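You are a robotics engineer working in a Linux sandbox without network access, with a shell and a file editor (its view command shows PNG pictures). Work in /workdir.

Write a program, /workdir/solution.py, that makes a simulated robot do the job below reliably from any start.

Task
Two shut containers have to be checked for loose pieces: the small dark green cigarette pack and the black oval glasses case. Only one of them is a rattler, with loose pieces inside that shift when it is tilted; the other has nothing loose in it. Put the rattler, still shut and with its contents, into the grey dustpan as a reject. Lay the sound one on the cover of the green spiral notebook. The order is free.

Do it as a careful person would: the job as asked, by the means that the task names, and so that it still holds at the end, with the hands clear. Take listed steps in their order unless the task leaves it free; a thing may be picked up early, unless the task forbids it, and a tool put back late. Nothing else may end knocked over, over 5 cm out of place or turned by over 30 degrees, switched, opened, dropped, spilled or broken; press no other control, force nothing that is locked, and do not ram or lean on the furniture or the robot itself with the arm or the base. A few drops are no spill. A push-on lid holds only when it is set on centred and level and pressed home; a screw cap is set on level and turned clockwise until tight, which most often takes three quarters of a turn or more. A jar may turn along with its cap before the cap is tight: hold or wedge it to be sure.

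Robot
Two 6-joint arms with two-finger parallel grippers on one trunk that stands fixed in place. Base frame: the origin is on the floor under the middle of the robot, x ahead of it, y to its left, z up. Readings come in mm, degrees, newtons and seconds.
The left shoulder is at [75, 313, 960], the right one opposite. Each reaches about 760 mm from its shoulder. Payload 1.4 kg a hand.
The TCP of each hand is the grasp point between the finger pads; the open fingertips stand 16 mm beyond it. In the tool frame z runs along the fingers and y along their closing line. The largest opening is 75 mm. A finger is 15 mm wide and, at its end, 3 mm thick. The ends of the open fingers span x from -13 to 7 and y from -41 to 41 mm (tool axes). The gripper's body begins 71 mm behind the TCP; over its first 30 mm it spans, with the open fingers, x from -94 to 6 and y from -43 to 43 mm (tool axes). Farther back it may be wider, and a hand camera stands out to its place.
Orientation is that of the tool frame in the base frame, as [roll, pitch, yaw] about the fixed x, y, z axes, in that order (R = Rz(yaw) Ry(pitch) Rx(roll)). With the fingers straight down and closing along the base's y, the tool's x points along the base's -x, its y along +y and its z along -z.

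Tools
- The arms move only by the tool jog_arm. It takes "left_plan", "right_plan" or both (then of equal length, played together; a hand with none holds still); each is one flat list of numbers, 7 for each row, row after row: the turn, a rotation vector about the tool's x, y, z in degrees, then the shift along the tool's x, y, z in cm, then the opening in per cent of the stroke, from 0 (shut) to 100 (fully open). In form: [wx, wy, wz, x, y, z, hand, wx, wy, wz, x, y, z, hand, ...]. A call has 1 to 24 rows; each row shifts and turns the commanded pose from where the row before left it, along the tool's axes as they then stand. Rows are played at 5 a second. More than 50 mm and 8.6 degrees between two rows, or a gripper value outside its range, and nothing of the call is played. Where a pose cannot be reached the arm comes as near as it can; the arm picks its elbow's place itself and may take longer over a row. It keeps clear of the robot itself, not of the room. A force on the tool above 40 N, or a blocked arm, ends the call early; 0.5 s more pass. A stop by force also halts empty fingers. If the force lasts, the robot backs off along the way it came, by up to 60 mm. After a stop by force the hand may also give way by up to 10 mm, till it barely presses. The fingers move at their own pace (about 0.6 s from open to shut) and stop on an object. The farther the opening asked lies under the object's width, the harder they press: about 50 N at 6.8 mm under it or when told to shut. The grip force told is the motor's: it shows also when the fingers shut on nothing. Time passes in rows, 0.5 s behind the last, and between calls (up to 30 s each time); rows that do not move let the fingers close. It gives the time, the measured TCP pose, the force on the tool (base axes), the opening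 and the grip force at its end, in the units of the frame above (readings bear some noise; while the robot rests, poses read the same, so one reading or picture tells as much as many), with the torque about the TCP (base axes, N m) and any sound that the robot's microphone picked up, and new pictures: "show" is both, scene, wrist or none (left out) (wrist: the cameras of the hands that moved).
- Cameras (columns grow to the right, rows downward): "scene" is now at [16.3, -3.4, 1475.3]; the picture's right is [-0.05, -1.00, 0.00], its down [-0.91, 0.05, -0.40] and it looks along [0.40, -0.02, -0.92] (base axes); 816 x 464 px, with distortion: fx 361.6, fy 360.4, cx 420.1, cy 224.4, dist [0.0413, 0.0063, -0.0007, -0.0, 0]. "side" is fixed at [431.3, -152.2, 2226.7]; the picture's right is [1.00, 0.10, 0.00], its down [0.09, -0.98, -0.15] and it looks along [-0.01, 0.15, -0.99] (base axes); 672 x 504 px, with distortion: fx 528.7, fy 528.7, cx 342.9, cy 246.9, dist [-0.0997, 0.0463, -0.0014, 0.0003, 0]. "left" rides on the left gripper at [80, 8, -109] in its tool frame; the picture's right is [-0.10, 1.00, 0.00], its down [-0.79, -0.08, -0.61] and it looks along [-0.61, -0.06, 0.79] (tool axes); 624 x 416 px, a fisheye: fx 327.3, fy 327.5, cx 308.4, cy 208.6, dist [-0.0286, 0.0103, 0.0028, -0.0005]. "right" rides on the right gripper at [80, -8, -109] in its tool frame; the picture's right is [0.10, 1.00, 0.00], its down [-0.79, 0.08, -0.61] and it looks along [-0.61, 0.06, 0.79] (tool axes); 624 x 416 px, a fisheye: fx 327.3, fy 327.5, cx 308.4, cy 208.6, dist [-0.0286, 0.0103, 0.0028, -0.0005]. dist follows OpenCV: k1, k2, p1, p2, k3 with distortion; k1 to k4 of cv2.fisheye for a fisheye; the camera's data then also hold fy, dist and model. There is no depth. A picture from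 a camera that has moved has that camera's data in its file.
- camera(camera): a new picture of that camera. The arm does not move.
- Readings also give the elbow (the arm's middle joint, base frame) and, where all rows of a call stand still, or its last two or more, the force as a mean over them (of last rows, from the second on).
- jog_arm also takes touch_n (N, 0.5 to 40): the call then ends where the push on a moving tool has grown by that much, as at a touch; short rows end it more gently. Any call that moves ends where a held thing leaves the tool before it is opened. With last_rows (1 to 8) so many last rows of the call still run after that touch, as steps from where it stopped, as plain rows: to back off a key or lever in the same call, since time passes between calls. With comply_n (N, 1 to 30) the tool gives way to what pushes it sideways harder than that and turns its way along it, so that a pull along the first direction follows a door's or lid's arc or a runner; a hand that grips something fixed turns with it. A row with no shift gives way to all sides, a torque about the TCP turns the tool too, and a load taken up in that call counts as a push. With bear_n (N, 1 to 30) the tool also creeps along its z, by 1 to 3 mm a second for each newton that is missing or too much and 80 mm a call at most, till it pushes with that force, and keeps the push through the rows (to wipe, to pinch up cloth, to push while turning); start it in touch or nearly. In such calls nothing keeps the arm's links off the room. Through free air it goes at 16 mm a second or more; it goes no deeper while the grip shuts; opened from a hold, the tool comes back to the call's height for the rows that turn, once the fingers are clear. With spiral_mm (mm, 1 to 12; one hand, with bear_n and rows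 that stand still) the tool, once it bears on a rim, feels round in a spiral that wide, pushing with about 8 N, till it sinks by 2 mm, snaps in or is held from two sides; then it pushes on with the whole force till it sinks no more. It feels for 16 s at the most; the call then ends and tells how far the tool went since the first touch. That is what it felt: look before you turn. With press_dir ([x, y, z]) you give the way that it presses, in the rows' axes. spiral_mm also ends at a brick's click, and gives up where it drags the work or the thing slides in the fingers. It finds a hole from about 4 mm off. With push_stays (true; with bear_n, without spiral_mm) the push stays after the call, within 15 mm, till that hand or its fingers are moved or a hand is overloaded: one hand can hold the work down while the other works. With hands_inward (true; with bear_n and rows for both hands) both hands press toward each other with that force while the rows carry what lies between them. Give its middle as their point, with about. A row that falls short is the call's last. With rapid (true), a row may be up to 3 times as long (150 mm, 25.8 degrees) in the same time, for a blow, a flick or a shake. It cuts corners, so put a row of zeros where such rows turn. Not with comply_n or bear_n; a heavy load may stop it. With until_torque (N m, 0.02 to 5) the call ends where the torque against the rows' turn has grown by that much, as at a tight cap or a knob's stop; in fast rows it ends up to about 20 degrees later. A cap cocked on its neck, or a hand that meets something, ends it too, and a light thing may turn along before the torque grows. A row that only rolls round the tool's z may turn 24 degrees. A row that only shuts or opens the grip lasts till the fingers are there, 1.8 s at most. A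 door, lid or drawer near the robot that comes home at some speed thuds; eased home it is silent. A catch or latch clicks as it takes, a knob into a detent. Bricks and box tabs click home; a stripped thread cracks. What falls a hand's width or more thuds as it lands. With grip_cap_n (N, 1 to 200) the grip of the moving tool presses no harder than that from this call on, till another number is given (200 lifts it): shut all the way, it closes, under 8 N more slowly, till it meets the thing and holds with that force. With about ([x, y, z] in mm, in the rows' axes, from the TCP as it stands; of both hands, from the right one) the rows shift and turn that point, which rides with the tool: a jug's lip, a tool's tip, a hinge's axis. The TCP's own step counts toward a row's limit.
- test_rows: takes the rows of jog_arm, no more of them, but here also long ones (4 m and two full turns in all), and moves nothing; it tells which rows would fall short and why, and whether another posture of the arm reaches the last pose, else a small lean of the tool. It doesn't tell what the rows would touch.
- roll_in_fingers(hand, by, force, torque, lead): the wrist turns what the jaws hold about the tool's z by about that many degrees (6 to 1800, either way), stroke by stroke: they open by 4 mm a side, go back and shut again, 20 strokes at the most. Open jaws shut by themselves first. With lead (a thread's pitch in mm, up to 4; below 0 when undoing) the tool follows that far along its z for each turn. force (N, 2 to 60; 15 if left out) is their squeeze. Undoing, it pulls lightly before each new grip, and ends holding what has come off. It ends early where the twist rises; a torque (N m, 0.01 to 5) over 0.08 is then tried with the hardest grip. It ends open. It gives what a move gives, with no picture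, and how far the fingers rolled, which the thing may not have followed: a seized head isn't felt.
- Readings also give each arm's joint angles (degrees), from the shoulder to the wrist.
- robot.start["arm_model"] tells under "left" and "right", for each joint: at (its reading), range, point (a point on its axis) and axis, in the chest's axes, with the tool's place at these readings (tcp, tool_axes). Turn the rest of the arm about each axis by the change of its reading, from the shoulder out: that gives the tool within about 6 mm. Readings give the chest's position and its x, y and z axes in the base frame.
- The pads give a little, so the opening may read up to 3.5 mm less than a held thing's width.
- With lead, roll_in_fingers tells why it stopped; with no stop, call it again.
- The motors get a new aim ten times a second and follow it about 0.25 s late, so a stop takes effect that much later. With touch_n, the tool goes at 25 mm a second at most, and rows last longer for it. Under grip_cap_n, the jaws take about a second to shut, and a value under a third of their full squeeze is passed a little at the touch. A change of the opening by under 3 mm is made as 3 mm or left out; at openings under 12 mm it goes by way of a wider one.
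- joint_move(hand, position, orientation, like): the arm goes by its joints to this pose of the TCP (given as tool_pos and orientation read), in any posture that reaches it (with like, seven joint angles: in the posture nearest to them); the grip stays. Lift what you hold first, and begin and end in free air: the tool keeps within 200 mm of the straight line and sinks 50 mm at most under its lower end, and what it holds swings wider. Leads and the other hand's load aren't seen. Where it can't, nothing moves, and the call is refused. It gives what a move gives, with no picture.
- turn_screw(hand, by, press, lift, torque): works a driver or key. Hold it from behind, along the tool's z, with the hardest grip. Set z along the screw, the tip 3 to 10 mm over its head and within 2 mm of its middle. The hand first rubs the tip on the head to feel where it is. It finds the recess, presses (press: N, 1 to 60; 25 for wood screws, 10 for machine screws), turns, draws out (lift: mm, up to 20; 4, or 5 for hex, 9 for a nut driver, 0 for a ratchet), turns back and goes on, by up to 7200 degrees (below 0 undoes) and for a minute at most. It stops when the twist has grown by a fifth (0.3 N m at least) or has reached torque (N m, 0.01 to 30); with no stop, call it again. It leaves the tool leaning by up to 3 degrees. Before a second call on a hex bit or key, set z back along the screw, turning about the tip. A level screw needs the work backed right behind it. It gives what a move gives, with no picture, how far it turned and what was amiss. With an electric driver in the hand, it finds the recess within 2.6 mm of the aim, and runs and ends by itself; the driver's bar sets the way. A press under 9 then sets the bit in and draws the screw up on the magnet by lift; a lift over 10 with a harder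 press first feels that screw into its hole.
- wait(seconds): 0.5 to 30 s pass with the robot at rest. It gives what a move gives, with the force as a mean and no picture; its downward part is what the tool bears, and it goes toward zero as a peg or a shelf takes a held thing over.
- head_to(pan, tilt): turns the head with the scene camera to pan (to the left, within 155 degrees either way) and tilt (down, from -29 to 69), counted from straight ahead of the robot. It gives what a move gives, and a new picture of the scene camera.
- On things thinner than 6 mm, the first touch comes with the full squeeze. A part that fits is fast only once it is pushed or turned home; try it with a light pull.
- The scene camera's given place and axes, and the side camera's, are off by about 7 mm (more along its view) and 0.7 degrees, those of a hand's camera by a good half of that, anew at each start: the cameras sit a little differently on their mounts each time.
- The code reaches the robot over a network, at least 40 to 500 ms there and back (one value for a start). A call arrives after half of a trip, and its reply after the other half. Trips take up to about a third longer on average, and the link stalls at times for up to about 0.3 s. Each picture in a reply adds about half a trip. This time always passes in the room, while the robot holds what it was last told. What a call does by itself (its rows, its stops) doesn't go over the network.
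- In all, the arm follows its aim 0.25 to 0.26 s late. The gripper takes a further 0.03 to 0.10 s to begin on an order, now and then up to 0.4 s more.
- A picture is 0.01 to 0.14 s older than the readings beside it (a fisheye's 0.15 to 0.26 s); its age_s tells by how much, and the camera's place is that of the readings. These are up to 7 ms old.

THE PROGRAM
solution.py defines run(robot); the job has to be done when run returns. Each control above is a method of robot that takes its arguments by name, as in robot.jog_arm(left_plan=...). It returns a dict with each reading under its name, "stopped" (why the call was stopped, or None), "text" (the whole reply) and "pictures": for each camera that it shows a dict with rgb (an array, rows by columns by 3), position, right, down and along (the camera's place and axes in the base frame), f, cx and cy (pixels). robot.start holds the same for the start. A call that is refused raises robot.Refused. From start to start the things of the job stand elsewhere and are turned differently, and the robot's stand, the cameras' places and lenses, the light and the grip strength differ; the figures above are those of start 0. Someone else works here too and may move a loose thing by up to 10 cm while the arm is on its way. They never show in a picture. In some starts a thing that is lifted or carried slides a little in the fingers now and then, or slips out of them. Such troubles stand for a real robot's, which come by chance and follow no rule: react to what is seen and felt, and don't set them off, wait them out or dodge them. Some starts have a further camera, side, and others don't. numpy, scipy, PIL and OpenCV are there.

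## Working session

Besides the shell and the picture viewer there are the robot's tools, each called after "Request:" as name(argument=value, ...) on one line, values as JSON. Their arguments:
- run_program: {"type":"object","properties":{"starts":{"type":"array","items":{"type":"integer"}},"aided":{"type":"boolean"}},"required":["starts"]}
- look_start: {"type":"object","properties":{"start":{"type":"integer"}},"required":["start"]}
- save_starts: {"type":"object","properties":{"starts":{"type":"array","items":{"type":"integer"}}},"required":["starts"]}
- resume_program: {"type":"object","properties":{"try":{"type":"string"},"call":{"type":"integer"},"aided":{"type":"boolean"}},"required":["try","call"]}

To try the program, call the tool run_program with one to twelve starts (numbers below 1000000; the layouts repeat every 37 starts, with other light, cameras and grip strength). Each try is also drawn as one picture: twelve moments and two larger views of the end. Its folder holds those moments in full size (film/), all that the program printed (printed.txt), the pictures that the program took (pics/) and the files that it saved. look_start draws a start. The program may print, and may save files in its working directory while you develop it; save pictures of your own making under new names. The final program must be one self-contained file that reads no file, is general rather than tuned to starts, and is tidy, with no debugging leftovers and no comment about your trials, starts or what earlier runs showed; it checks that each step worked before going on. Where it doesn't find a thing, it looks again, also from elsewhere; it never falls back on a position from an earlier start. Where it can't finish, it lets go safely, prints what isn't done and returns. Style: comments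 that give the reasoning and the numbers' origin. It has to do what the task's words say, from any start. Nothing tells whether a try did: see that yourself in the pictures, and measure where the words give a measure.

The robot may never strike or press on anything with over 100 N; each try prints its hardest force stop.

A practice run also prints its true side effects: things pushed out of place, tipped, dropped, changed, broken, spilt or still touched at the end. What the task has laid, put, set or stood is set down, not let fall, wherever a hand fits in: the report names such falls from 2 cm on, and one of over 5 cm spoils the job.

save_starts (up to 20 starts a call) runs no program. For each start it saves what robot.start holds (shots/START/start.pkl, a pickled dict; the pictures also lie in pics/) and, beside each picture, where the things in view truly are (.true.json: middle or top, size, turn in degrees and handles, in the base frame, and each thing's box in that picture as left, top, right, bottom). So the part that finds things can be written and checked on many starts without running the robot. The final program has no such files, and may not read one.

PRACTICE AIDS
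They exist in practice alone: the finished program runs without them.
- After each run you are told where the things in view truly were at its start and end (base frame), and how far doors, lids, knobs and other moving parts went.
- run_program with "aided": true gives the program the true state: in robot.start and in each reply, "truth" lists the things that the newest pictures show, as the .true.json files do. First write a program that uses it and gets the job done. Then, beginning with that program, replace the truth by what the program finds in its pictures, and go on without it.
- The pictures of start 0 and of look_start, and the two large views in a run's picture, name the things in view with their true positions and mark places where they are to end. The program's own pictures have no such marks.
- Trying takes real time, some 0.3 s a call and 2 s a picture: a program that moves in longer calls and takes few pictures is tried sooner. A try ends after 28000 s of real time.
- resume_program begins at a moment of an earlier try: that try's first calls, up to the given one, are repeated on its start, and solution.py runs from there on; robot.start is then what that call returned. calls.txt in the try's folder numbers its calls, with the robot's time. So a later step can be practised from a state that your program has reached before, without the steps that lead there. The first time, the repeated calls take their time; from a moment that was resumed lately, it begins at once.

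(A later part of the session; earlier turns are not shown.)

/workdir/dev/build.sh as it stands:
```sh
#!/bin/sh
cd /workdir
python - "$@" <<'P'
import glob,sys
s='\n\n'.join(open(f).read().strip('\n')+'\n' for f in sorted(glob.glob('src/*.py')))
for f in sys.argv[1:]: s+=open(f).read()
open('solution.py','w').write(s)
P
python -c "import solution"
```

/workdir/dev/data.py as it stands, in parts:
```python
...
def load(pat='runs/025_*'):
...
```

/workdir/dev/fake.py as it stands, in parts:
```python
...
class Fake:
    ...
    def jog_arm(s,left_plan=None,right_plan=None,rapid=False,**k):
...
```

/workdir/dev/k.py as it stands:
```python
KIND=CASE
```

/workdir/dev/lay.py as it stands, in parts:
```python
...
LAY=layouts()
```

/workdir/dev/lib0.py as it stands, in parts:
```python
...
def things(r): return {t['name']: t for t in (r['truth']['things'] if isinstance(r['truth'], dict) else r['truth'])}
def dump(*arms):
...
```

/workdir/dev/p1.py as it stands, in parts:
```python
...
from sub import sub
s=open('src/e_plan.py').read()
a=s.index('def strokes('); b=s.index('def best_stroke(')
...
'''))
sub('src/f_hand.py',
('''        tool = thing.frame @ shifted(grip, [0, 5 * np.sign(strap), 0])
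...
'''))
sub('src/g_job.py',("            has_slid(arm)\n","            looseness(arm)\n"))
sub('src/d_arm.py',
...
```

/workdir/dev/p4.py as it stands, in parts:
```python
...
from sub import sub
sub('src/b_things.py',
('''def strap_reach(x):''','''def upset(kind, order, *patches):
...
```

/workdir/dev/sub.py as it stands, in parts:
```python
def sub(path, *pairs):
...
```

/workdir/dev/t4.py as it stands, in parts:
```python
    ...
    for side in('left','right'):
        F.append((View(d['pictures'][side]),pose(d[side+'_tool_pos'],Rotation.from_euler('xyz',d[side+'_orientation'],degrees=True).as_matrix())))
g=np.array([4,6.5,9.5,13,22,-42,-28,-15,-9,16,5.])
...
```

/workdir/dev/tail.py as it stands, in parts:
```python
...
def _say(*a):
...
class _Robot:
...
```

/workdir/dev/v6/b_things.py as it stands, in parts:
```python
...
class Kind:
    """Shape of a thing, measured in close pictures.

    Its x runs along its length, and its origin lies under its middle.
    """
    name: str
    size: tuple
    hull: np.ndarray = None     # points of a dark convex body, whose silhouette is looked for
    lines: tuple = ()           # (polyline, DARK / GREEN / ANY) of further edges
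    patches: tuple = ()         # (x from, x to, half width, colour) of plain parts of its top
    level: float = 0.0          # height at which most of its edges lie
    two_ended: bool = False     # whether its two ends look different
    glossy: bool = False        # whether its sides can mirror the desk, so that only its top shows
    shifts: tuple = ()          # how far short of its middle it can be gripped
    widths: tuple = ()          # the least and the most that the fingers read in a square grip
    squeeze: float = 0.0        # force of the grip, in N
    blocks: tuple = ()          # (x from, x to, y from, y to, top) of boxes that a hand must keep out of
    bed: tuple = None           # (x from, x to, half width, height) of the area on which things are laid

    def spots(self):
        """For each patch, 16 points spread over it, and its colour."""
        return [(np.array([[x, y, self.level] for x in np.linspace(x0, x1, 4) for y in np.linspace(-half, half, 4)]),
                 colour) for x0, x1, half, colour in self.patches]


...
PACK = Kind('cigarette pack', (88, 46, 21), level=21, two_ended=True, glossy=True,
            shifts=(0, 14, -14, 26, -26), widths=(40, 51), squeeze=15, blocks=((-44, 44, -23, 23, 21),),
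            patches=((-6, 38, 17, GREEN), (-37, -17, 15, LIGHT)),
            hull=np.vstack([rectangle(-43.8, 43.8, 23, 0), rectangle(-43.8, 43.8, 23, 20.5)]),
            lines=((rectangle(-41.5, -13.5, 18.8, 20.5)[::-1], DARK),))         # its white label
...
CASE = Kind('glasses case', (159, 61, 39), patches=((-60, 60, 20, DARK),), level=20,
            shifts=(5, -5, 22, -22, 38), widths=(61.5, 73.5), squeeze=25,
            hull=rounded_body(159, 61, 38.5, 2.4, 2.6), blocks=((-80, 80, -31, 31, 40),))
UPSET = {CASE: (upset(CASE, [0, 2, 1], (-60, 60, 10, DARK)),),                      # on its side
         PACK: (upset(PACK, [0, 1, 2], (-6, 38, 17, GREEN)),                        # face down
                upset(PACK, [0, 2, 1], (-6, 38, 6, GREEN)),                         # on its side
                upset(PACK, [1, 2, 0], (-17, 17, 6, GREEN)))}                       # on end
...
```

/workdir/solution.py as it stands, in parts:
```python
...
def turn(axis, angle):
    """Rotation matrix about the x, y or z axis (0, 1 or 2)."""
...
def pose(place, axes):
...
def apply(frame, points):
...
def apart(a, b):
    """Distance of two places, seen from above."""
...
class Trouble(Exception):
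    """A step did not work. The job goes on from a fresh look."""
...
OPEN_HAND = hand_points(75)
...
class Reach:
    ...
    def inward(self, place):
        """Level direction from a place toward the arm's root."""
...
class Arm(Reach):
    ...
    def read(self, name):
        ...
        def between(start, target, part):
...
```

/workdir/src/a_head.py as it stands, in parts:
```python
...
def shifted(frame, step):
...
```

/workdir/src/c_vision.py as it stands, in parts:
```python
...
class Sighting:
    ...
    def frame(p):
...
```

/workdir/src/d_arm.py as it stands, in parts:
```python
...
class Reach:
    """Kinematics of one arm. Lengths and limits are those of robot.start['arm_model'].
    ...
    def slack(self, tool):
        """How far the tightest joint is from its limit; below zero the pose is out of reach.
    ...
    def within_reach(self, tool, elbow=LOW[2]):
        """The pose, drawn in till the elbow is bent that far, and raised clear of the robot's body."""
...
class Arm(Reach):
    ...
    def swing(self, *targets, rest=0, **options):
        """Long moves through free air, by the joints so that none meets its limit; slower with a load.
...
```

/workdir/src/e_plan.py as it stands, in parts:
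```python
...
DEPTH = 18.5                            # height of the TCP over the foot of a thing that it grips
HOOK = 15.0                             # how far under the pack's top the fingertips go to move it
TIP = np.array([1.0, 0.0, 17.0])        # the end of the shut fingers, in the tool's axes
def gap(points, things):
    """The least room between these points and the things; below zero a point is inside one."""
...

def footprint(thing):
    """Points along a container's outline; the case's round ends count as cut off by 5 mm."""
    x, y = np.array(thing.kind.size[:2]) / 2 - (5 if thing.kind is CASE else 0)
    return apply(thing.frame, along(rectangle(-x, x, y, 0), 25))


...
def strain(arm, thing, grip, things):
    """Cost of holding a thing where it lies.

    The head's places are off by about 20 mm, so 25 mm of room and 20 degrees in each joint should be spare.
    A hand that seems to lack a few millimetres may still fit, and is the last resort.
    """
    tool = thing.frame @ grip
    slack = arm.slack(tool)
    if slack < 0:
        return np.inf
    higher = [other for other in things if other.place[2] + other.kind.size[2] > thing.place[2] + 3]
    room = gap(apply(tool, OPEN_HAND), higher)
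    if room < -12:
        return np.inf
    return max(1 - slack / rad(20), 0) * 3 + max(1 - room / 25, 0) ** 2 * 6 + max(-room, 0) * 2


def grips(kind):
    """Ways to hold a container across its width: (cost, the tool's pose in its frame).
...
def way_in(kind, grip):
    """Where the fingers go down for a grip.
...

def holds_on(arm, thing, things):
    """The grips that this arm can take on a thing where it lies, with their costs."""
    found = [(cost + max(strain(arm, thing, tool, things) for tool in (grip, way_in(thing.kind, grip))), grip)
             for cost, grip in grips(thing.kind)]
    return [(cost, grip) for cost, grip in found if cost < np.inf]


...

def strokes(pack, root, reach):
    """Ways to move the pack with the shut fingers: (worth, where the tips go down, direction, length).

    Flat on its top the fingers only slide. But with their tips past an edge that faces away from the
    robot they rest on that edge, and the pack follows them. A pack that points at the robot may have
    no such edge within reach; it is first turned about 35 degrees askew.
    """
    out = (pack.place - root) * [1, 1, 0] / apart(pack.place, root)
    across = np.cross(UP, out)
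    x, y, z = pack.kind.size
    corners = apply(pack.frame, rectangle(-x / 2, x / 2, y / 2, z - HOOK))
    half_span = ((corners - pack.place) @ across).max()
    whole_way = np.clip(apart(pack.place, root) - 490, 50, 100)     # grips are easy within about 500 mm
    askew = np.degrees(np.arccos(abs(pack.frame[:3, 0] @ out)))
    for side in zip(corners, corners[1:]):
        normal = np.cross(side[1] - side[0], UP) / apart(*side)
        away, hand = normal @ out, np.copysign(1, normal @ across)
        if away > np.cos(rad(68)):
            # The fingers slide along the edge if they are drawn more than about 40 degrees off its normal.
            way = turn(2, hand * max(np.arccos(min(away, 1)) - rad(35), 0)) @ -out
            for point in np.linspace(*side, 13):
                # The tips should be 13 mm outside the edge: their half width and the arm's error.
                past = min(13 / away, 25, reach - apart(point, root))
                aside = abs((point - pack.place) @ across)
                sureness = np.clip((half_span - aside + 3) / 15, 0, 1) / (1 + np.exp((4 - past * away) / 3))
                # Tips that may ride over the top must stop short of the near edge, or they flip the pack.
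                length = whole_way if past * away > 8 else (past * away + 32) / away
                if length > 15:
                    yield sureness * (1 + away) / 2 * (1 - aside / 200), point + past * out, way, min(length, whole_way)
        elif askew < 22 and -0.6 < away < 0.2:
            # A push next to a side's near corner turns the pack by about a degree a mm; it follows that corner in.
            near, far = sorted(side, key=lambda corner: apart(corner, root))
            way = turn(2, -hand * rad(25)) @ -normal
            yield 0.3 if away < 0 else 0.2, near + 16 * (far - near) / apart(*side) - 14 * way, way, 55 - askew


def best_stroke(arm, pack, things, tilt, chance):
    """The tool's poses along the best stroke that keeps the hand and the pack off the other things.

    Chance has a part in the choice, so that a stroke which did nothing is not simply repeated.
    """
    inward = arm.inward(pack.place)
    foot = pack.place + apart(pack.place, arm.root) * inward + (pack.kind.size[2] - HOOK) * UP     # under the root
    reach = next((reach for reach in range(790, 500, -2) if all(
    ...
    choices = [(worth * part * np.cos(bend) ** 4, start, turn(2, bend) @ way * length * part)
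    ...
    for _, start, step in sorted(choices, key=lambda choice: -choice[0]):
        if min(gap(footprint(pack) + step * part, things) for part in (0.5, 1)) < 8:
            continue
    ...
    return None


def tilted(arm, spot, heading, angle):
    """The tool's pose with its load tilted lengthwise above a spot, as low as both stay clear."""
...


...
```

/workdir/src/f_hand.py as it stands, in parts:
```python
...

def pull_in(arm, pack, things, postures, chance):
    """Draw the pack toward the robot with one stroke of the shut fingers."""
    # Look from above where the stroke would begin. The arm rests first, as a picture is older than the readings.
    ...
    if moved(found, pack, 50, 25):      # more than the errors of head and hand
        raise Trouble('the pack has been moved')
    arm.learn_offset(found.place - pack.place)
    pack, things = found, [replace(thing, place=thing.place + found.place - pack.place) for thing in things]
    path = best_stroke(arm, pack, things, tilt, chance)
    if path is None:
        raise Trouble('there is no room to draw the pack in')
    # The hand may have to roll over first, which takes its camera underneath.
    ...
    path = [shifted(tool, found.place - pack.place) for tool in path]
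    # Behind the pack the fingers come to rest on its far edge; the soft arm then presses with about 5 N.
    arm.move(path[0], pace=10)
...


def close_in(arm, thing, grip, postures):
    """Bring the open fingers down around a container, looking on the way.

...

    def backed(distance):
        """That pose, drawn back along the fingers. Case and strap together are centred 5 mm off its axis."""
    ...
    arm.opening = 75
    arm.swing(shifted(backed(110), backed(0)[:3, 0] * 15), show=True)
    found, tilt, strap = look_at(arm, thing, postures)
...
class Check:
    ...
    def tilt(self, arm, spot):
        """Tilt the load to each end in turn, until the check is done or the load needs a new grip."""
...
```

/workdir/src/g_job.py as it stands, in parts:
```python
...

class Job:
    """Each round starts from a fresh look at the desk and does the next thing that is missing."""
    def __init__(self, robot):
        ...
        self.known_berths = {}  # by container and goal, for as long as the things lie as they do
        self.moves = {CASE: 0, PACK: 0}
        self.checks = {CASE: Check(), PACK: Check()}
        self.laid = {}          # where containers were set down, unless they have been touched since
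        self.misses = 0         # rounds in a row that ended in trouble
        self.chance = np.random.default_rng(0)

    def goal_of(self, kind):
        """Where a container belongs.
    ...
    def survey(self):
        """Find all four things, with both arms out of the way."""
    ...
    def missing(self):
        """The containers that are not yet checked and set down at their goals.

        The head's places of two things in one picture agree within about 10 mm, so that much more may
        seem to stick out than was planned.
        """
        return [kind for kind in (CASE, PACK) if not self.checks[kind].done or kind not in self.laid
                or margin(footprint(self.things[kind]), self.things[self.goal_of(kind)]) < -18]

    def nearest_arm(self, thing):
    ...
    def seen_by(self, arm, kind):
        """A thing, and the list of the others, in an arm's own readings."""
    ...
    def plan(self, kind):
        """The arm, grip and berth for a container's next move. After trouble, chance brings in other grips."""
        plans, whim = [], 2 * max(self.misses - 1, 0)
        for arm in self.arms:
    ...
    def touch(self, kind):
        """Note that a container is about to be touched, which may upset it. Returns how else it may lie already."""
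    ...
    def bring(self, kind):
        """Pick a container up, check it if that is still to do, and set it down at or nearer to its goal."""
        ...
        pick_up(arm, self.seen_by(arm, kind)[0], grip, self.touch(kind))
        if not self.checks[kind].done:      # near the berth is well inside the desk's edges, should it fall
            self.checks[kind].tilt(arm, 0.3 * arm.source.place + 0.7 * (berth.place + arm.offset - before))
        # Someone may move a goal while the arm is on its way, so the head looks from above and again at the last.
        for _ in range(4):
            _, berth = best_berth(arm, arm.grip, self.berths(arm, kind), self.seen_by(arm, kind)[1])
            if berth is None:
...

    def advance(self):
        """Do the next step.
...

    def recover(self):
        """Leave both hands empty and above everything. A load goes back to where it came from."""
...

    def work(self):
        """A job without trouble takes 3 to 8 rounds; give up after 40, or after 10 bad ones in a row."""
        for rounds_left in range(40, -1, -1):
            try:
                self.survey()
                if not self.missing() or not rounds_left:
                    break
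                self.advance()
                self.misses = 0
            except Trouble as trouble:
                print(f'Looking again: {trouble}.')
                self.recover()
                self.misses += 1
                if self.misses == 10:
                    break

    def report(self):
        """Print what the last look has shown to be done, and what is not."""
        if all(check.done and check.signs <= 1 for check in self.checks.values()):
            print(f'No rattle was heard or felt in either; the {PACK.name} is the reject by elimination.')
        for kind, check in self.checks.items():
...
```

```bash
cd /workdir && python - <<'P'
import sys,re; sys.path.insert(0,'dev')
from sub import sub
sub('src/b_things.py',
("    squeeze: float = 0.0        # force of the grip, in N\n","    squeeze: float = 0.0        # force of the grip, in N\n    stroke: float = 0.0         # the farthest that it is drawn toward the robot at a time\n"),
("widths=(40, 51), squeeze=15, blocks","widths=(40, 51), squeeze=15, stroke=100, blocks"),
("widths=(61.5, 73.5), squeeze=25,","widths=(61.5, 73.5), squeeze=25, stroke=50,"))
sub('src/e_plan.py',
('''def footprint(thing):''','''def obstacles(thing, things):
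    """Those of the things that are higher than what this one lies on."""
    return [other for other in things if other.place[2] + other.kind.size[2] > thing.place[2] + 3]


def footprint(thing):'''),
('''    higher = [other for other in things if other.place[2] + other.kind.size[2] > thing.place[2] + 3]
    room = gap(apply(tool, OPEN_HAND), higher)
''','''    room = gap(apply(tool, OPEN_HAND), obstacles(thing, things))
'''),
("# how far under the pack's top the fingertips go to move it","# how far under a container's top the fingertips go to move it"),
("np.clip(apart(pack.place, root) - 490, 50, 100)     # grips are easy within about 500 mm","np.clip(apart(pack.place, root) - 490, 50, pack.kind.stroke)     # grips are easy within 500 mm"),
("if min(gap(footprint(pack) + step * part, things) for part in (0.5, 1)) < 8:","if min(gap(footprint(pack) + step * part, obstacles(pack, things)) for part in (0.5, 1)) < 8:"),
('''    """Ways to move the pack with the shut fingers: (worth, where the tips go down, direction, length).

    Flat on its top the fingers only slide. But with their tips past an edge that faces away from the
    robot they rest on that edge, and the pack follows them. A pack that points at the robot may have
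    no such edge within reach; it is first turned about 35 degrees askew.''','''    """Ways to move a container with the shut fingers: (worth, where the tips go down, direction, length).

    Flat on its top the fingers only slide. But with their tips past an edge that faces away from the
    robot they rest on that edge, and it follows them. One that points at the robot may have no such
    edge within reach; it is first turned about 35 degrees askew.'''),
("or they flip the pack.","or they flip it."),
("turns the pack by about a degree a mm; it follows that corner in.","turns it by about a degree a mm, and follows that corner in."),
("keeps the hand and the pack off the other things","keeps the hand and a container off the other things"))
def rename(path,start,end):
    s=open(path).read(); a=s.index(start); b=s.index(end,a)
    s=s[:a]+re.sub(r'\bpack\b','thing',s[a:b])+s[b:]; open(path,'w').write(s)
rename('src/e_plan.py','def strokes','def tilted')
sub('src/f_hand.py',
('"""Draw the pack toward the robot with one stroke of the shut fingers."""','"""Draw a container toward the robot with one stroke of the shut fingers."""'),
("    pack, things = found, [replace(thing, place=thing.place + found.place - pack.place) for thing in things]\n","    pack, things = found, [replace(other, place=other.place + found.place - pack.place) for other in things]\n"),
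("raise Trouble('there is no room to draw the pack in')","raise Trouble(f'there is no room to draw the {pack.kind.name} in')"),
("# Behind the pack the fingers","# Behind it the fingers"))
s=open('src/f_hand.py').read().replace("Trouble('the pack has been moved')","Trouble(f'the {pack.kind.name} has been moved')"); open('src/f_hand.py','w').write(s)
rename('src/f_hand.py','def pull_in','def close_in')
s=open('src/g_job.py').read()
a=s.index('    def advance(self):'); b=s.index('    def recover(self):')
s=s[:a]+'''    def too_far(self, kind):
        """Whether a container lies beyond a good grip's reach.

        The case is drawn in only for want of a fair grip, as it may be on the notebook. If drawing in
        fails time and again, any grip is tried in between.
        """
        arm = self.nearest_arm(self.things[kind])
        thing, others = self.seen_by(arm, kind)
        good = np.inf if self.misses[kind] % 3 == 2 else 3.5 if kind is PACK else 12
        return apart(thing.place, arm.root) > 540 and not any(cost < good for cost, _ in holds_on(arm, thing, others))

    def next_up(self):
        """The container to work on, if any. After 7 bad rounds in a row the other gets its turn.

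        The case goes first, as its check settles where the pack belongs. But a far pack is drawn in
        before that: the low hand needs the room that the case would take up on the notebook.
        """
        order = (PACK, CASE) if self.too_far(PACK) else (CASE, PACK)
        left = [kind for kind in order if kind in self.missing() and self.misses[kind] < PATIENCE]
        return min(left, key=lambda kind: self.misses[kind] >= 7, default=None)

    def advance(self, kind):
        """Take a container one step nearer to its goal."""
        if self.too_far(kind):
            arm = self.nearest_arm(self.things[kind])
            pull_in(arm, *self.seen_by(arm, kind), self.touch(kind), self.chance)
        else:
            self.bring(kind)

'''+s[b:]
a=s.index('    def work(self):'); b=s.index('    def report(self):')
s=s[:a]+'''    def work(self):
        """Go on until nothing more can be done; 40 rounds are five times what a job without trouble may take."""
        for rounds_left in range(40, -1, -1):
            kind = None
            try:
                self.survey()
                kind = self.next_up()
                if not kind or not rounds_left:
                    return
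                self.advance(kind)
                self.misses[kind] = 0
            except Trouble as trouble:
                print(f'Looking again: {trouble}.')
                self.recover()
                for concerned in [kind] if kind else [CASE, PACK]:
                    self.misses[concerned] += 1
                if min(self.misses.values()) >= PATIENCE:
                    return

'''+s[b:]
open('src/g_job.py','w').write(s)
sub('src/g_job.py',
('''class Job:''','''PATIENCE = 10       # bad rounds in a row after which a container is given up


class Job:'''),
("        self.misses = 0         # rounds in a row that ended in trouble\n",""),
("        self.moves = {CASE: 0, PACK: 0}\n","        self.moves = {CASE: 0, PACK: 0}         # times that each was set down\n        self.misses = {CASE: 0, PACK: 0}        # rounds in a row that ended in trouble\n"),
("max(self.misses - 1, 0)","max(self.misses[kind] - 1, 0)"),
('''        The head's places of two things in one picture agree within about 10 mm, so that much more may
        seem to stick out than was planned.
''','''        A fifth of its length may seem to stick out: the head errs by 10 mm, and an end may lie on the
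        dustpan's lip or overhang the cover, which is narrower than the case is long.
'''),
("self.things[self.goal_of(kind)]) < -18]","self.things[self.goal_of(kind)]) < -kind.size[0] / 5]"),
('''        if not self.checks[kind].done:      # near the berth is well inside the desk's edges, should it fall
            self.checks[kind].tilt(arm, 0.3 * arm.source.place + 0.7 * (berth.place + arm.offset - before))
''','''        if not self.checks[kind].done:
            # Should it fall, near the berth is well inside the desk's edges, and within 480 mm any grip reaches it.
            spot = 0.3 * arm.source.place + 0.7 * (berth.place + arm.offset - before)
            self.checks[kind].tilt(arm, spot + max(apart(spot, arm.root) - 480, 0) * arm.inward(spot))
'''))
P
sh dev/build.sh && awk 'length>120 {print FILENAME":"FNR": "length}' solution.py; sed -n '/^def pull_in/,/^def close_in/p' src/f_hand.py; sed -n '/^def best_stroke/,/^def tilted/p' src/e_plan.py | grep -n "thing"; sed -n 60,64p runs/053_start222/calls.txt
cat > dev/e24.py <<'P'


def run(robot):
    robot=_Robot(robot)
    try:
        robot.start=robot.jog_arm(left_plan=[0,0,0,0,0,0,100],right_plan=[0,0,0,0,0,0,100],show='both')
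        J=Job(robot)
        K=KIND
        J.postures[K]=UPSET[K]; J.checks[CASE].shifts=[0]; J.checks[PACK].shifts=[0]; J.missing=lambda:[K] if not J.moves[K] else []
        J.arms[0].offset=np.array([4.7,-13.1,7.7])
        J.work()
    except Trouble as e: _say('TROUBLE',e)
    finally: _pickle.dump(_LOG, open('log.pkl', 'wb'))
P
sh dev/build.sh dev/tail.py dev/k.py dev/e24.py
```

```text
def pull_in(arm, thing, things, postures, chance):
    """Draw a container toward the robot with one stroke of the shut fingers."""
    # Look from above where the stroke would begin. The arm rests first, as a picture is older than the readings.
    path = best_stroke(arm, thing, things, np.eye(3), chance) or [
        pose(thing.place + 40 * arm.inward(thing.place), facing(bearing(thing.place - arm.root), rad(60), np.pi / 2))]
    arm.opening = 0
    arm.swing(shifted(path[0], 80 * UP), rest=3, show=True)
    found, tilt, _ = look_at(arm, thing, postures)
    if moved(found, thing, 50, 25):      # more than the errors of head and hand
        raise Trouble(f'the {thing.kind.name} has been moved')
    arm.learn_offset(found.place - thing.place)
    thing, things = found, [replace(other, place=other.place + found.place - thing.place) for other in things]
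    path = best_stroke(arm, thing, things, tilt, chance)
    if path is None:
        raise Trouble(f'there is no room to draw the {thing.kind.name} in')
    # The hand may have to roll over first, which takes its camera underneath.
    arm.swing(shifted(path[0], 80 * UP), shifted(path[0], 38 * UP), rest=2, show=True)
    found = look_at(arm, thing, again=True)[0]
    if moved(found, thing, 15, 12):
        raise Trouble(f'the {thing.kind.name} has been moved')
    path = [shifted(tool, found.place - thing.place) for tool in path]
    # Behind it the fingers come to rest on its far edge; the soft arm then presses with about 5 N.
    arm.move(path[0], pace=10)
    lag = np.clip(path[0][2, 3] - arm.tool[2, 3], -8, 8) + arm.aim[2, 3] - path[0][2, 3]
    for tool in path[1:]:
        arm.line(arm.within_reach(shifted(tool, lag * UP)), pace=10)
    arm.rise(CARRY + 40)


def close_in(arm, thing, grip, postures):
1:def best_stroke(arm, thing, things, tilt, chance):
2:    """The tool's poses along the best stroke that keeps the hand and a container off the other things.
4:    Chance has a part in the choice, so that a stroke which did nothing is not simply repeated.
6:    inward = arm.inward(thing.place)
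7:    foot = thing.place + apart(thing.place, arm.root) * inward + (thing.kind.size[2] - HOOK) * UP     # under the root
11:               for worth, start, way, length in strokes(thing, arm.root, reach - 1)
14:        if min(gap(footprint(thing) + step * part, obstacles(thing, things)) for part in (0.5, 1)) < 8:
20:            if all(tool is not None and gap(apply(tool, hand_points(0)), things) > 8 for tool in path):
60 110.3 s jog_arm
61 114.1 s jog_arm
62 115.1 s head_to
63 119.1 s head_to
64 123.2 s head_to
```

```bash
cd /workdir && python - <<'P'
import sys,re; sys.path.insert(0,'dev')
from sub import sub
sub('src/e_plan.py',
("    inward = arm.inward(thing.place)\n    foot","    inward, things = arm.inward(thing.place), obstacles(thing, things)\n    foot"),
("step * part, obstacles(thing, things)) for","step * part, things) for"))
sub('src/f_hand.py',("50, 25):      # more","50, 25):     # more"))
P
sh dev/build.sh dev/tail.py dev/k.py dev/e24.py
```

```text
(no output)
```

Request:
resume_program(try="053_start222", call=61, aided=true)

```text
start 222: the program ran to its end; ended at 471 s after 151 calls; force stops 0; side effects: none; picture: runs/054_start222/film.png
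truly, at the start (base frame, mm): cigarette pack middle [619.0, 269.0, 753.0], turned -146.0 degrees; dustpan middle [423.0, -243.0, 775.0], turned 80.0 degrees; glasses case middle [372.0, 119.0, 763.0], turned -6.0 degrees; notebook middle [658.0, 85.0, 749.0], turned -7.0 degrees; cigarette pack lid middle [642.0, 234.0, 756.0], turned to -0.0 degrees (shut 0.0, open 150.0)
truly, at the end (base frame, mm): cigarette pack middle [619.0, 269.0, 753.0], turned -146.0 degrees; dustpan middle [423.0, -243.0, 775.0], turned 80.0 degrees; glasses case middle [679.0, 73.0, 776.0], turned 168.0 degrees; notebook middle [662.0, 84.0, 749.0], turned -10.0 degrees
truly, parts that move: cigarette pack lid turns from 0 (shut) to 150 (open) degrees: -0 at the start, -0 to -0 on the way, -0 at the end; cover of the yellow paperback book turns from 0 (shut) to 180 (open) degrees: -0 at the start, -0 to -0 on the way, -0 at the end; front half of the yellow paperback book turns from 0 (shut) to 180 (open) degrees: -0 at the start, -0 to -0 on the way, -0 at the end; cover of the blue paperback book turns from 0 (shut) to 180 (open) degrees: -0 at the start, -0 to -0 on the way, -0 at the end; front half of the blue paperback book turns from 0 (shut) to 180 (open) degrees: -0 at the start, -0 to -0 on the way, -0 at the end
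Looking again: there is no room to draw the glasses case in.
Looking again: the glasses case has been moved.
Looking again: the fingers did not get a square hold on the glasses case.
Looking again: the glasses case is harder to reach than it seemed.
While clearing the left hand: left arm: it did not get to where it was sent.
While clearing the left hand: left arm: it did not get to where it was sent.
Looking again: left arm: it did not get to where it was sent.
Looking again: the glasses case is harder to reach than it seemed.
Looking again: the fingers did not get a square hold on the glasses case.
Looking again: left arm: the glasses case is no longer in the fingers.
```

```bash
cd /workdir && grep -v "see notebook\|see dustpan\|see pack\|strap\|UPSET" runs/054_start222/trace.txt | cut -c1-110 | head -40
```

```text
== survey
2 l t116.0 n2 at[147 567 1003] err[-0 -1 -0] e88 F[2 4 2] w74.8 g0   
3 r t116.9 n2 at[146 -567 1005] err[-0 0 1] e88 F[-0 1 1] w75.0 g0   
   see case [664 111 743] 34  q0.95 s1.00 [0.0 0.0] TRUE [654 106 776] 33.0 t15
== pull_in case [657 96 764] 34
6 l t127.2 n27 at[711 86 894] err[-1 -6 13] e37 F[-10 3 -0] w0.0 g38 T[654 106 776] t15  
   see case [667 98 764] 30  q0.85 s1.00 [-0.7 -1.2] TRUE [654 106 776] 33.0 t15
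7 l t131.1 n15 at[701 75 854] err[1 -2 15] e45 F[-9 4 0] w0.0 g38 T[654 106 776] t15  
   see case [660 96 766] 30  q0.76 s0.90 [-0.6 -0.0] TRUE [654 106 776] 33.0 t15
8 l t133.1 n6 at[693 74 804] err[2 -3 16] e50 F[-13 6 2] w0.0 g38 T[654 106 776] t15  
9 l t134.2 n3 at[677 80 799] err[5 -5 10] e48 F[7 -3 -1] w0.0 g39 T[642 111 776] t13  
10 l t135.4 n3 at[657 90 796] err[7 -5 6] e49 F[8 -4 -0] w0.0 g38 T[619 118 776] t15  
11 l t137.4 n7 at[623 103 903] err[-1 -1 -6] e51 F[4 -2 -2] w0.0 g38 T[611 123 776] t1  
== survey
12 l t141.2 n16 at[149 568 1004] err[2 1 0] e88 F[2 4 2] w75.0 g0 T[611 123 776] t1  
   see case [621 129 743] 45  q1.00 s1.00 [0.0 0.0] TRUE [611 123 776] 45.0 t1
== pull_in case [626 116 764] 45
15 l t151.4 n27 at[642 79 892] err[-2 -5 9] e32 F[-8 3 -0] w0.0 g4 T[611 123 776] t1  
   see case [624 112 764] 43  q0.92 s0.86 [0.7 -0.3] TRUE [611 123 776] 45.0 t1
16 l t155.8 n18 at[661 91 854] err[-0 -6 13] e40 F[-9 3 -1] w0.0 g4 T[611 123 776] t1  
   see case [622 115 761] 43  q0.93 s1.00 [0.1 -1.4] TRUE [611 123 776] 45.0 t1
17 l t157.7 n6 at[658 99 801] err[-1 -7 14] e47 F[-9 4 2] w0.0 g4 T[611 123 776] t1  
18 l t158.9 n3 at[638 105 787] err[2 -3 1] e54 F[12 -5 -2] w0.0 g4 T[590 131 776] t13  
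19 l t160.1 n3 at[613 112 787] err[0 -3 1] e68 F[8 -2 -2] w0.0 g4 T[564 138 770] t8  
20 l t162.0 n7 at[610 113 901] err[-2 -2 -6] e54 F[1 0 -2] w0.0 g4 T[564 138 770] t8  
== survey
21 l t165.8 n16 at[147 567 1004] err[0 -0 -0] e88 F[2 4 1] w74.8 g0 T[564 138 770] t8  
   see case [566 141 743] 50  q0.81 s1.00 [0.0 0.0] TRUE [564 138 770] 54.0 t8
== pull_in case [579 126 751] 50
23 l t174.4 n19 at[542 135 842] err[1 -4 11] e128 F[0 -1 2] w0.0 g29 T[564 138 770] t8  
   see case [551 137 780] 43  q0.65 s0.68 [-0.1 0.1] TRUE [564 138 770] 54.0 t8
!! pull_in there is no room to draw the glasses case in
== recover
24 l t175.8 n2 at[540 136 858] err[-2 -3 0] e127 F[3 -0 -4] w0.0 g29 T[564 138 770] t8  
== survey
25 l t179.6 n16 at[147 568 1003] err[-0 -0 -1] e88 F[1 2 0] w75.0 g0 T[564 138 770] t8  
   see case [566 141 743] 50  q0.80 s1.00 [0.0 0.0] TRUE [564 138 770] 54.0 t8
   plan left lean 45 shift 38 case [651 81 770] -68
== pick_up case [561 133 757] 50
27 l t188.9 n16 at[470 24 851] err[-6 -7 8] e51 F[-6 5 1] w75.0 g0 T[564 138 770] t8  
```

```bash
cd /workdir && grep "^== p\|^== l\|!!\|plan\|TROUB" runs/054_start222/trace.txt | cut -c1-90 | sed -n 5,60p; cat runs/054_start222/printed.txt | tail -5; grep -A2 "== survey" runs/054_start222/trace.txt | grep " T\[" | sed 's/.* T\[/T[/' | tr '\n' ' '
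```

```text
   plan left lean 45 shift 38 case [651 81 770] -68
== pick_up case [561 133 757] 50
!! pick_up the glasses case has been moved
   plan left lean 40 shift 38 case [673 101 763] -53
== pick_up case [584 153 750] 53
!! pick_up the fingers did not get a square hold on the glasses case
   plan left lean 45 shift 5 case [676 97 761] 169
== pick_up case [562 172 748] 85
!! pick_up the glasses case is harder to reach than it seemed
!! survey left arm: it did not get to where it was sent
   plan left lean 0 shift 5 case [456 82 767] 0
== pick_up case [563 200 767] 85
!! pick_up the glasses case is harder to reach than it seemed
   plan left lean 28 shift 5 case [465 43 762] -180
== pick_up case [572 190 762] 85
!! pick_up the fingers did not get a square hold on the glasses case
   plan left lean 45 shift 5 case [679 96 757] 169
== pick_up case [568 153 744] 88
== pull_in case [703 131 778] 109
== pull_in case [669 124 761] 74
== pull_in case [617 129 765] 78
== pull_in case [584 142 750] 82
   plan left lean 45 shift 5 case [670 76 753] 170
== pick_up case [524 154 740] 89
== lower case [666 78 758] 170
While clearing the left hand: left arm: it did not get to where it was sent.
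Looking again: left arm: it did not get to where it was sent.
Looking again: the glasses case is harder to reach than it seemed.
Looking again: the fingers did not get a square hold on the glasses case.
Looking again: left arm: the glasses case is no longer in the fingers.
T[611 123 776] t1   T[564 138 770] t8   T[564 138 770] t8   T[564 138 770] t8   T[552 161 763] t0   T[552 161 763] t0   T[552 161 763] t0   T[552 161 763] t0   T[555 155 763] t1   T[690 102 776] t0   T[660 128 776] t0   T[614 131 776] t15   T[562 150 763] t1   T[515 161 763] t1   T[679 73 776] t0   
```

View /workdir/runs/054_start222/film.png

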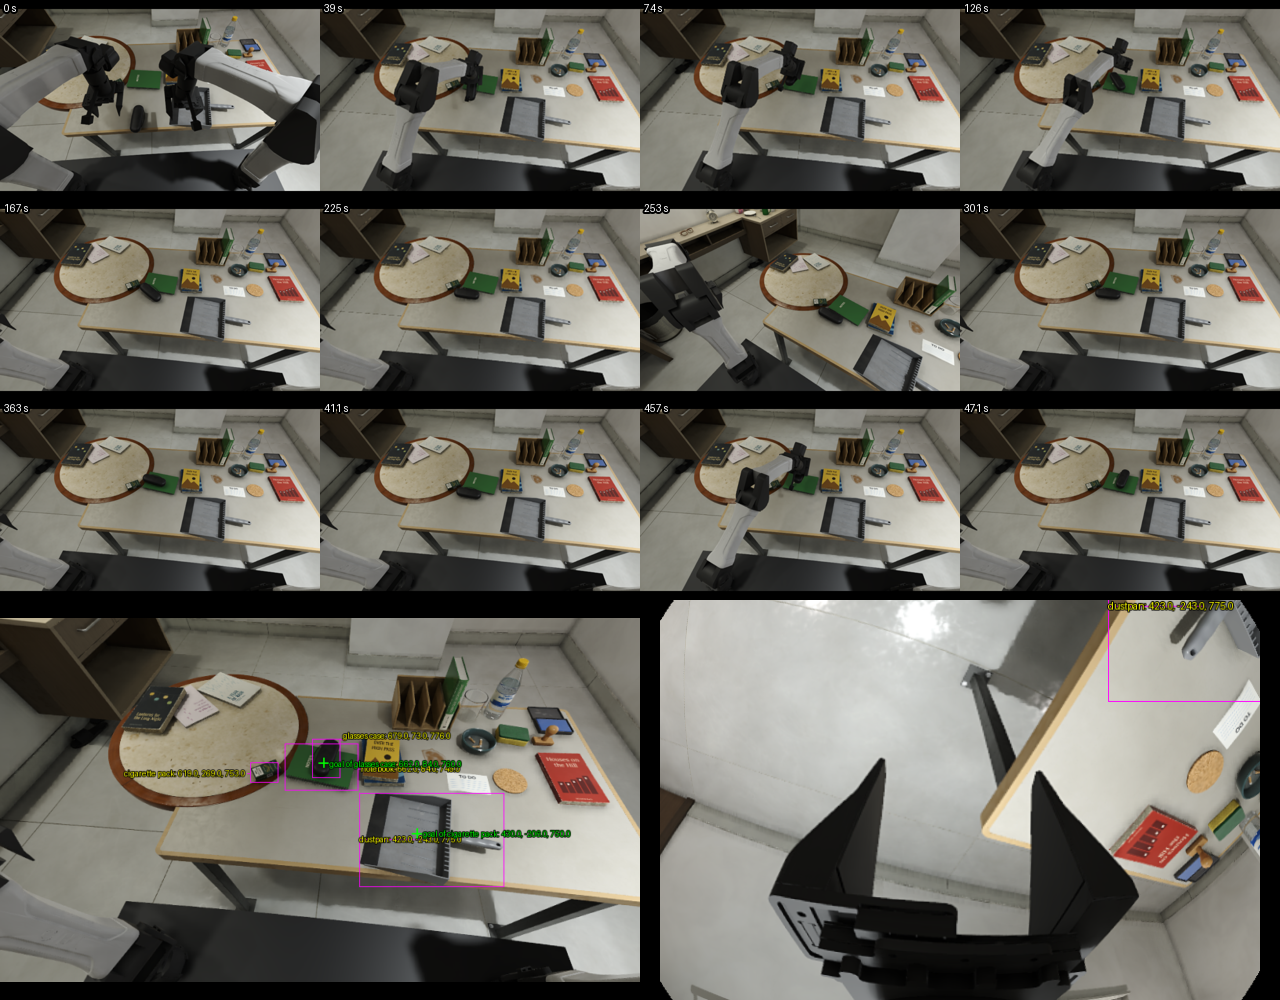

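```bash
cd /workdir && n=$(grep -n "pick_up case \[562 172" runs/054_start222/trace.txt | cut -d: -f1); sed -n "$n,\$p" runs/054_start222/trace.txt | grep -v "see notebook\|see dustpan\|see pack\|strap\|UPSET" | cut -c1-110 | head -42; python - <<'P'
import pickle
L=pickle.load(open('/workdir/runs/054_start222/log.pkl','rb'))
for e in L:
    t=e['r'].get('text','')
    if 'out of reach' in t: i=t.index('out of reach'); print(e['n'],t[max(i-60,0):i+170].replace('\n',' '),e['r']['left_joint angles'])
P
```

```text
== pick_up case [562 172 748] 85
48 l t239.9 n21 at[568 308 835] err[23 4 1] e40 F[4 0 -2] w75.0 g0 T[552 161 763] t0  
   see case [563 200 767] 83  q0.82 s1.00 [-3.4 1.2] TRUE [552 161 763] 85.0 t0
!! pick_up the glasses case is harder to reach than it seemed
== recover
49 l t241.0 n2 at[562 307 834] err[0 0 0] e42 F[5 1 -3] w75.0 g0 T[552 161 763] t0  
50 l t241.8 n2 at[564 307 843] err[0 0 0] e42 F[3 0 -3] w75.0 g0 T[552 161 763] t0  
== survey
51 l t244.3 n18 at[411 496 927] err[0 0 0] e60 F[-6 -4 -4] w75.0 g0 T[552 161 763] t0  
!! survey left arm: it did not get to where it was sent
== recover
== survey
52 l t246.7 n9 at[142 564 1015] err[-5 -4 11] e85 F[2 4 2] w75.0 g0 T[552 161 763] t0  
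   see case [552 165 743] 85  q0.63 s1.00 [0.0 0.0] TRUE [552 161 763] 85.0 t0
   see case [547 163 743] 85  q0.67 s1.00 [0.0 0.0] TRUE [552 161 763] 85.0 t0
   see case [558 168 743] 85  q0.65 s1.00 [0.0 0.0] TRUE [552 161 763] 85.0 t0
   plan left lean 0 shift 5 case [456 82 767] 0
== pick_up case [563 200 767] 85
56 l t261.9 n18 at[576 226 904] err[23 -4 9] e35 F[-16 0 -6] w75.0 g0 T[552 161 763] t0  
   see case [572 190 762] 81  q0.46 s0.70 [-0.4 -0.0] TRUE [552 161 763] 85.0 t0
!! pick_up the glasses case is harder to reach than it seemed
== recover
== survey
57 l t266.4 n18 at[140 565 1013] err[-7 -3 10] e85 F[3 4 2] w75.0 g0 T[552 161 763] t0  
   see case [552 166 743] 85  q0.66 s1.00 [0.0 0.0] TRUE [552 161 763] 85.0 t0
   see case [547 163 743] 85  q0.67 s1.00 [0.0 0.0] TRUE [552 161 763] 85.0 t0
   see case [558 168 743] 84  q0.66 s1.00 [0.0 0.0] TRUE [552 161 763] 85.0 t0
   plan left lean 28 shift 5 case [465 43 762] -180
== pick_up case [572 190 762] 85
61 l t281.9 n21 at[576 300 878] err[21 1 7] e38 F[-13 -2 -3] w75.0 g0 T[552 161 763] t0  
   see case [561 156 744] 85  q0.92 s1.00 [1.4 0.6] TRUE [552 161 763] 85.0 t0
62 l t283.9 n6 at[547 226 818] err[-3 -2 10] e39 F[-3 -0 1] w75.0 g0 T[552 161 763] t0  
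   see case [558 154 745] 84  q0.73 s0.89 [1.5 0.4] TRUE [552 161 763] 85.0 t0
63 l t285.4 n4 at[559 210 782] err[-12 -2 5] e44 F[-1 1 -0] w75.0 g0 T[554 158 763] t15  
   see case [557 152 746] 90  q0.74 s1.00 [2.5 -0.6] TRUE [554 158 763] 92.0 t15
64 l t286.8 n1 at[561 209 782] err[-13 -3 -2] e52 F[14 0 -2] w75.0 g0 T[554 158 763] t15  
65 l t288.2 n4 at[565 197 769] err[-10 -2 11] e54 F[-7 2 1] w75.0 g0 T[556 157 763] t15  
66 l t288.9 n1 at[559 198 773] err[-16 -1 -3] e54 F[-10 0 -0] w75.0 g0 T[556 157 763] t15  
67 l t290.7 n6 at[562 156 785] err[-14 -2 6] e52 F[-4 1 -0] w75.0 g0 T[551 153 763] t6  
68 l t291.5 n1 at[567 155 782] err[-8 -3 15] e52 F[0 0 2] w75.0 g0 T[556 153 763] t15  
69 l t293.2 n3 at[566 154 781] err[-9 -4 14] e52 F[6 1 2] w59.8 g22 T[560 153 763] t13  
!! pick_up the fingers did not get a square hold on the glasses case
49  47.1, -110.4] left_elbow: [315.0, 345.9, 1071.0] left hand out of reach, approached as far as the arm can: row 1 (row 1: joint 4 at its end (1 is at the shoulder); short by 9.0 mm and 1.0 degrees) right_tool_pos: [146.7, -567.5,  [-10.3, 65.1, 0.0, 41.6, 81.4, 47.1, -110.4]
50  47.1, -110.4] left_elbow: [313.0, 346.0, 1074.9] left hand out of reach, approached as far as the arm can: row 1 (row 1: joint 4 at its end (1 is at the shoulder); short by 9.0 mm and 0.0 degrees) right_tool_pos: [146.7, -567.5,  [-10.3, 64.1, 0.0, 41.6, 81.5, 47.1, -110.4]
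51 , 65.5, -67.6] left_elbow: [222.9, 409.1, 1157.1] left hand out of reach, approached as far as the arm can: row 10 (row 10: joint 4 at its end (1 is at the shoulder); short by 46.0 mm and 13.0 degrees) right_tool_pos: [146.5, -567 [-33.7, 41.7, 0.0, 60.2, 85.3, 65.5, -67.6]
```

```bash
cd /workdir && cat > dev/t53.py <<'P'
import sys,pickle,glob; sys.path.insert(0,'.')
from solution import *
for f in sorted(f for a in sys.argv[1:] for f in glob.glob('runs/'+a+'/log.pkl')):
    L=pickle.load(open(f,'rb')); out=[]
    for e in L:
        if 'aim' not in e: continue
        s=e['side']; r=e['r']; T=pose(r[s+'_tool_pos'],Rotation.from_euler('xyz',r[s+'_orientation'],degrees=True).as_matrix())
        if np.allclose(T,e['aim']) or r['stopped']: out.append('%d RESET(%s)'%(e['n'],(r['stopped'] or '')[:40])); continue
        if e['ph']=='survey' and s=='left':
            out.append('%d:%s%s'%(e['n'],np.round(T[:3,3]-e['aim'][:3,3]).astype(int),np.round(Rotation.from_matrix(T[:3,:3]@e['aim'][:3,:3].T).as_rotvec(degrees=True),1)))
    print(f.split('/')[1],' '.join(out).replace('  ',' '))
P
python dev/t53.py '054*' '053_start22[2-5]' '048_start163' 053_start230
```

```text
048_start163 1:[-1 -3 0][0.4 0.1 0.2] 8:[1 1 0][-0.1 -0.1 -0.2] 16:[1 3 1][ 0.3 -0.4 -0.2] 24:[ 1 2 -1][ 0. -0.2 -0.2] 33:[ 2 1 -5][-0.7 0.5 0.4] 41:[-1 3 -3][ 0.1 -0. -0.1] 48 RESET() 50:[ 4 5 -5][ 0.2 -1.2 -0.5] 77:[ 3 4 -5][ 0.1 -0.9 0.5] 100:[ 3 1 -8][-0.8 -0.7 0.2]
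053_start222 1:[1 0 1][0.3 0.3 0.3] 27:[0 3 0][0.1 0.3 0.1] 48:[-1 1 -3][0. 0.4 0.2] 61:[-1 3 1][0.3 0.7 0.2]
053_start223 1:[-1 0 2][ 0.3 0.1 -0.5] 10:[ 1 1 -2][-0.3 0.4 -0.6] 19:[ 0 0 -1][-0.3 0.3 -0.4] 68:[-1 2 -1][-0.5 0.8 0. ]
053_start224 1:[-1 -1 -3][ 0.2 0.3 -0.4] 10:[ 4 4 -3][0.3 0.3 0.1] 18:[-2 4 -3][ 0.2 0.5 -0.4] 23:[-2 -1 -3][-0.5 0.8 0.2] 48:[ 2 6 -2][0.1 0.5 0. ] 71:[2 2 2][0.2 0.6 0. ]
053_start225 1:[ 0 -2 0][0.1 0.2 0.3] 13:[ 1 2 -3][-0.2 -0.2 -0.1] 39:[ 0 2 -1][0.3 0.4 0.2] 61:[ 0 -1 -2][-0.5 -0.2 -0.3]
053_start230 1:[ 1 -1 3][ 0.5 -0.1 0.2] 10:[ 0 2 -2][0.3 0.2 0.3] 34:[-1 2 1][-0.  0.2 0.3] 58:[-1 0 1][-0.3 0.2 0.2]
054_start222 2:[ 0 -1 0][-0.2 0.1 -0.2] 12:[2 1 0][-0.1 -0.4 -0.8] 21:[0 0 0][-0.3 -0.4 -0.5] 25:[ 0 0 -1][-0.4 0.3 -0.9] 31:[ 1 1 -1][-0.1 0.  0.1] 44:[-1 1 0][-0.4 0. -0.1] 49 RESET() 50 RESET() 51 RESET() 52:[-5 -4 11][-1.1 1.2 -0.2] 57:[-7 -3 10][-1.  1.6 0.4] 72:[-8 -4 10][-1.  1.5 -0.4] 91:[ 1 1 -5][0. 0.1 0. ] 100:[ 2 2 -5][-0.3 -0.2 -0.5] 109:[ 1 0 -4][-0.2 0.1 0.1] 118:[ 2 1 -5][-0.3 -0.2 -0.3] 126:[ 2 0 -5][-0.2 -0.3 -0.5] 150:[ 1 1 -4][0.2 0.2 0.2]
```

```bash
cd /workdir && export OMP_NUM_THREADS=1; sed -n 12,40p dev/t22.py | cut -c1-220; python - <<'P'
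import sys; sys.path.insert(0,'dev')
from sub import sub
sub('src/e_plan.py',
('''def holds_on(arm, thing, things):
    """The grips that this arm can take on a thing where it lies, with their costs."""
    found = [(cost + max(strain(arm, thing, tool, things) for tool in (grip, way_in(thing.kind, grip))), grip)
             for cost, grip in grips(thing.kind)]
    return [(cost, grip) for cost, grip in found if cost < np.inf]
''','''def lookout(tool):
    """From where the hand first looks at what it will grip in this pose; the whole case shows past the fingers."""
    return tool @ pose([15, 0, -110], np.eye(3))


def holds_on(arm, thing, things):
    """The grips that this arm can take on a thing where it lies, with their costs."""
    found = []
    for cost, grip in grips(thing.kind):
        entry = way_in(thing.kind, grip)
        cost += max(strain(arm, thing, tool, things) for tool in (grip, entry))
        if cost < np.inf:
            awkward = arm.slack(arm.within_reach(lookout(thing.frame @ entry))) < 0
            found.append((cost + 4 * awkward, grip))
    return found
'''))
sub('src/f_hand.py',("arm.swing(shifted(backed(110), backed(0)[:3, 0] * 15), show=True)","arm.swing(lookout(backed(0)), show=True)"))
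P
cat > dev/t54.py <<'P'
import sys,pickle,time; sys.path.insert(0,'dev')
exec(open('dev/lay.py').read())
exec(open('src/e_plan.py').read())
a=Reach('left')
for n in range(37):
    for K in (CASE,PACK):
        t=LAY[n][K]; H=sorted(holds_on(a,t,[v for k,v in LAY[n].items() if k is not K]),key=lambda x:x[0])
        aw=[a.slack(a.within_reach(lookout(t.frame@way_in(K,g))))<0 for c,g in H]
        if any(aw): print(n,K.name[:4],'%d/%d best %.1f; best awkward w/o penalty %.1f'%(sum(aw),len(H),H[0][0],min(c for (c,g),w in zip(H,aw) if w)-4))
P
python dev/t54.py
```

```text
    for it in range(9):
        J.overview=v; J.known_berths.clear(); J.ground+=list(apply(J.things[NOTEBOOK].frame, rectangle(-90, 90, 60, 0)))
        arm=J.nearest_arm(J.things[PACK]); pack,oth=J.seen_by(arm,PACK); m=J.missing()
        if not m: break
        if PACK in m and apart(pack.place,arm.root)>540 and not any(c<3.5 for c,_ in holds_on(arm,pack,oth)):
            p=best_stroke(arm,pack,oth,np.eye(3),J.chance)
            if p is None: out.append('NOSTROKE'); break
            a,b=[complex(*apply(np.linalg.inv(pack.frame)@T,TIP)[:2]) for T in (p[0],p[2])]
            pl,sp=pushed(np.array([a]),np.array([(b-a)/abs(b-a)]),rad(25))[:,int(round(abs(b-a)/2))-1,0]
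            J.things[PACK]=Thing(PACK,apply(pack.frame,[pl.real,pl.imag,0]),pack.yaw+np.angle(sp)); out.append('%.0f'%apart(J.things[PACK].place,arm.root)); continue
        k=m[0]
        try: arm,g,b=J.plan(k)
        except Trouble as e: out.append('FAIL '+k.name); break
        oth=J.seen_by(arm,k)[1]; mg=margin(footprint(b),J.things[J.goal_of(k)])
        out.append('%s%s %s %.1f/%.1f %s'%(k.name[0].upper(),arm.side[0],gd(g),strain(arm,J.things[k],g,oth),strain(arm,b,g,oth),'m%.0f'%mg if mg>-20 else str(b.place[:2])))
        if not J.checks[k].done:
            arm.grip,arm.load=g,k; arm.aim=shifted(J.things[k].frame@g,80*UP)
            try: tilting_poses(arm,.3*J.things[k].place+.7*b.place)
            except Trouble as e: out.append('NOTILT')
        J.things[k]=b; J.checks[k].shifts=[0]; J.laid.add(k); J.moves[k]+=1; J.ground.append(b.place)
    print(n,'|'.join(out),'%.0fs'%(time.process_time()-t0),flush=True)
3 glas 15/53 best 0.1; best awkward w/o penalty 2.0
6 glas 17/52 best 0.1; best awkward w/o penalty 1.5
8 glas 18/51 best 0.1; best awkward w/o penalty 2.0
12 glas 17/52 best 0.1; best awkward w/o penalty 1.5
12 ciga 12/47 best 0.0; best awkward w/o penalty 2.6
14 glas 8/54 best 0.1; best awkward w/o penalty 2.7
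20 glas 4/9 best 2.0; best awkward w/o penalty 3.1
21 glas 10/48 best 0.1; best awkward w/o penalty 2.9
22 glas 13/43 best 0.1; best awkward w/o penalty 1.1
27 glas 7/43 best 0.1; best awkward w/o penalty 4.0
28 glas 21/61 best 0.1; best awkward w/o penalty 2.0
33 glas 4/43 best 0.1; best awkward w/o penalty 4.3
34 glas 11/49 best 0.1; best awkward w/o penalty 2.9
35 glas 15/55 best 0.1; best awkward w/o penalty 1.9
```

```bash
cd /workdir && sh dev/build.sh dev/tail.py
```

```text
(no output)
```

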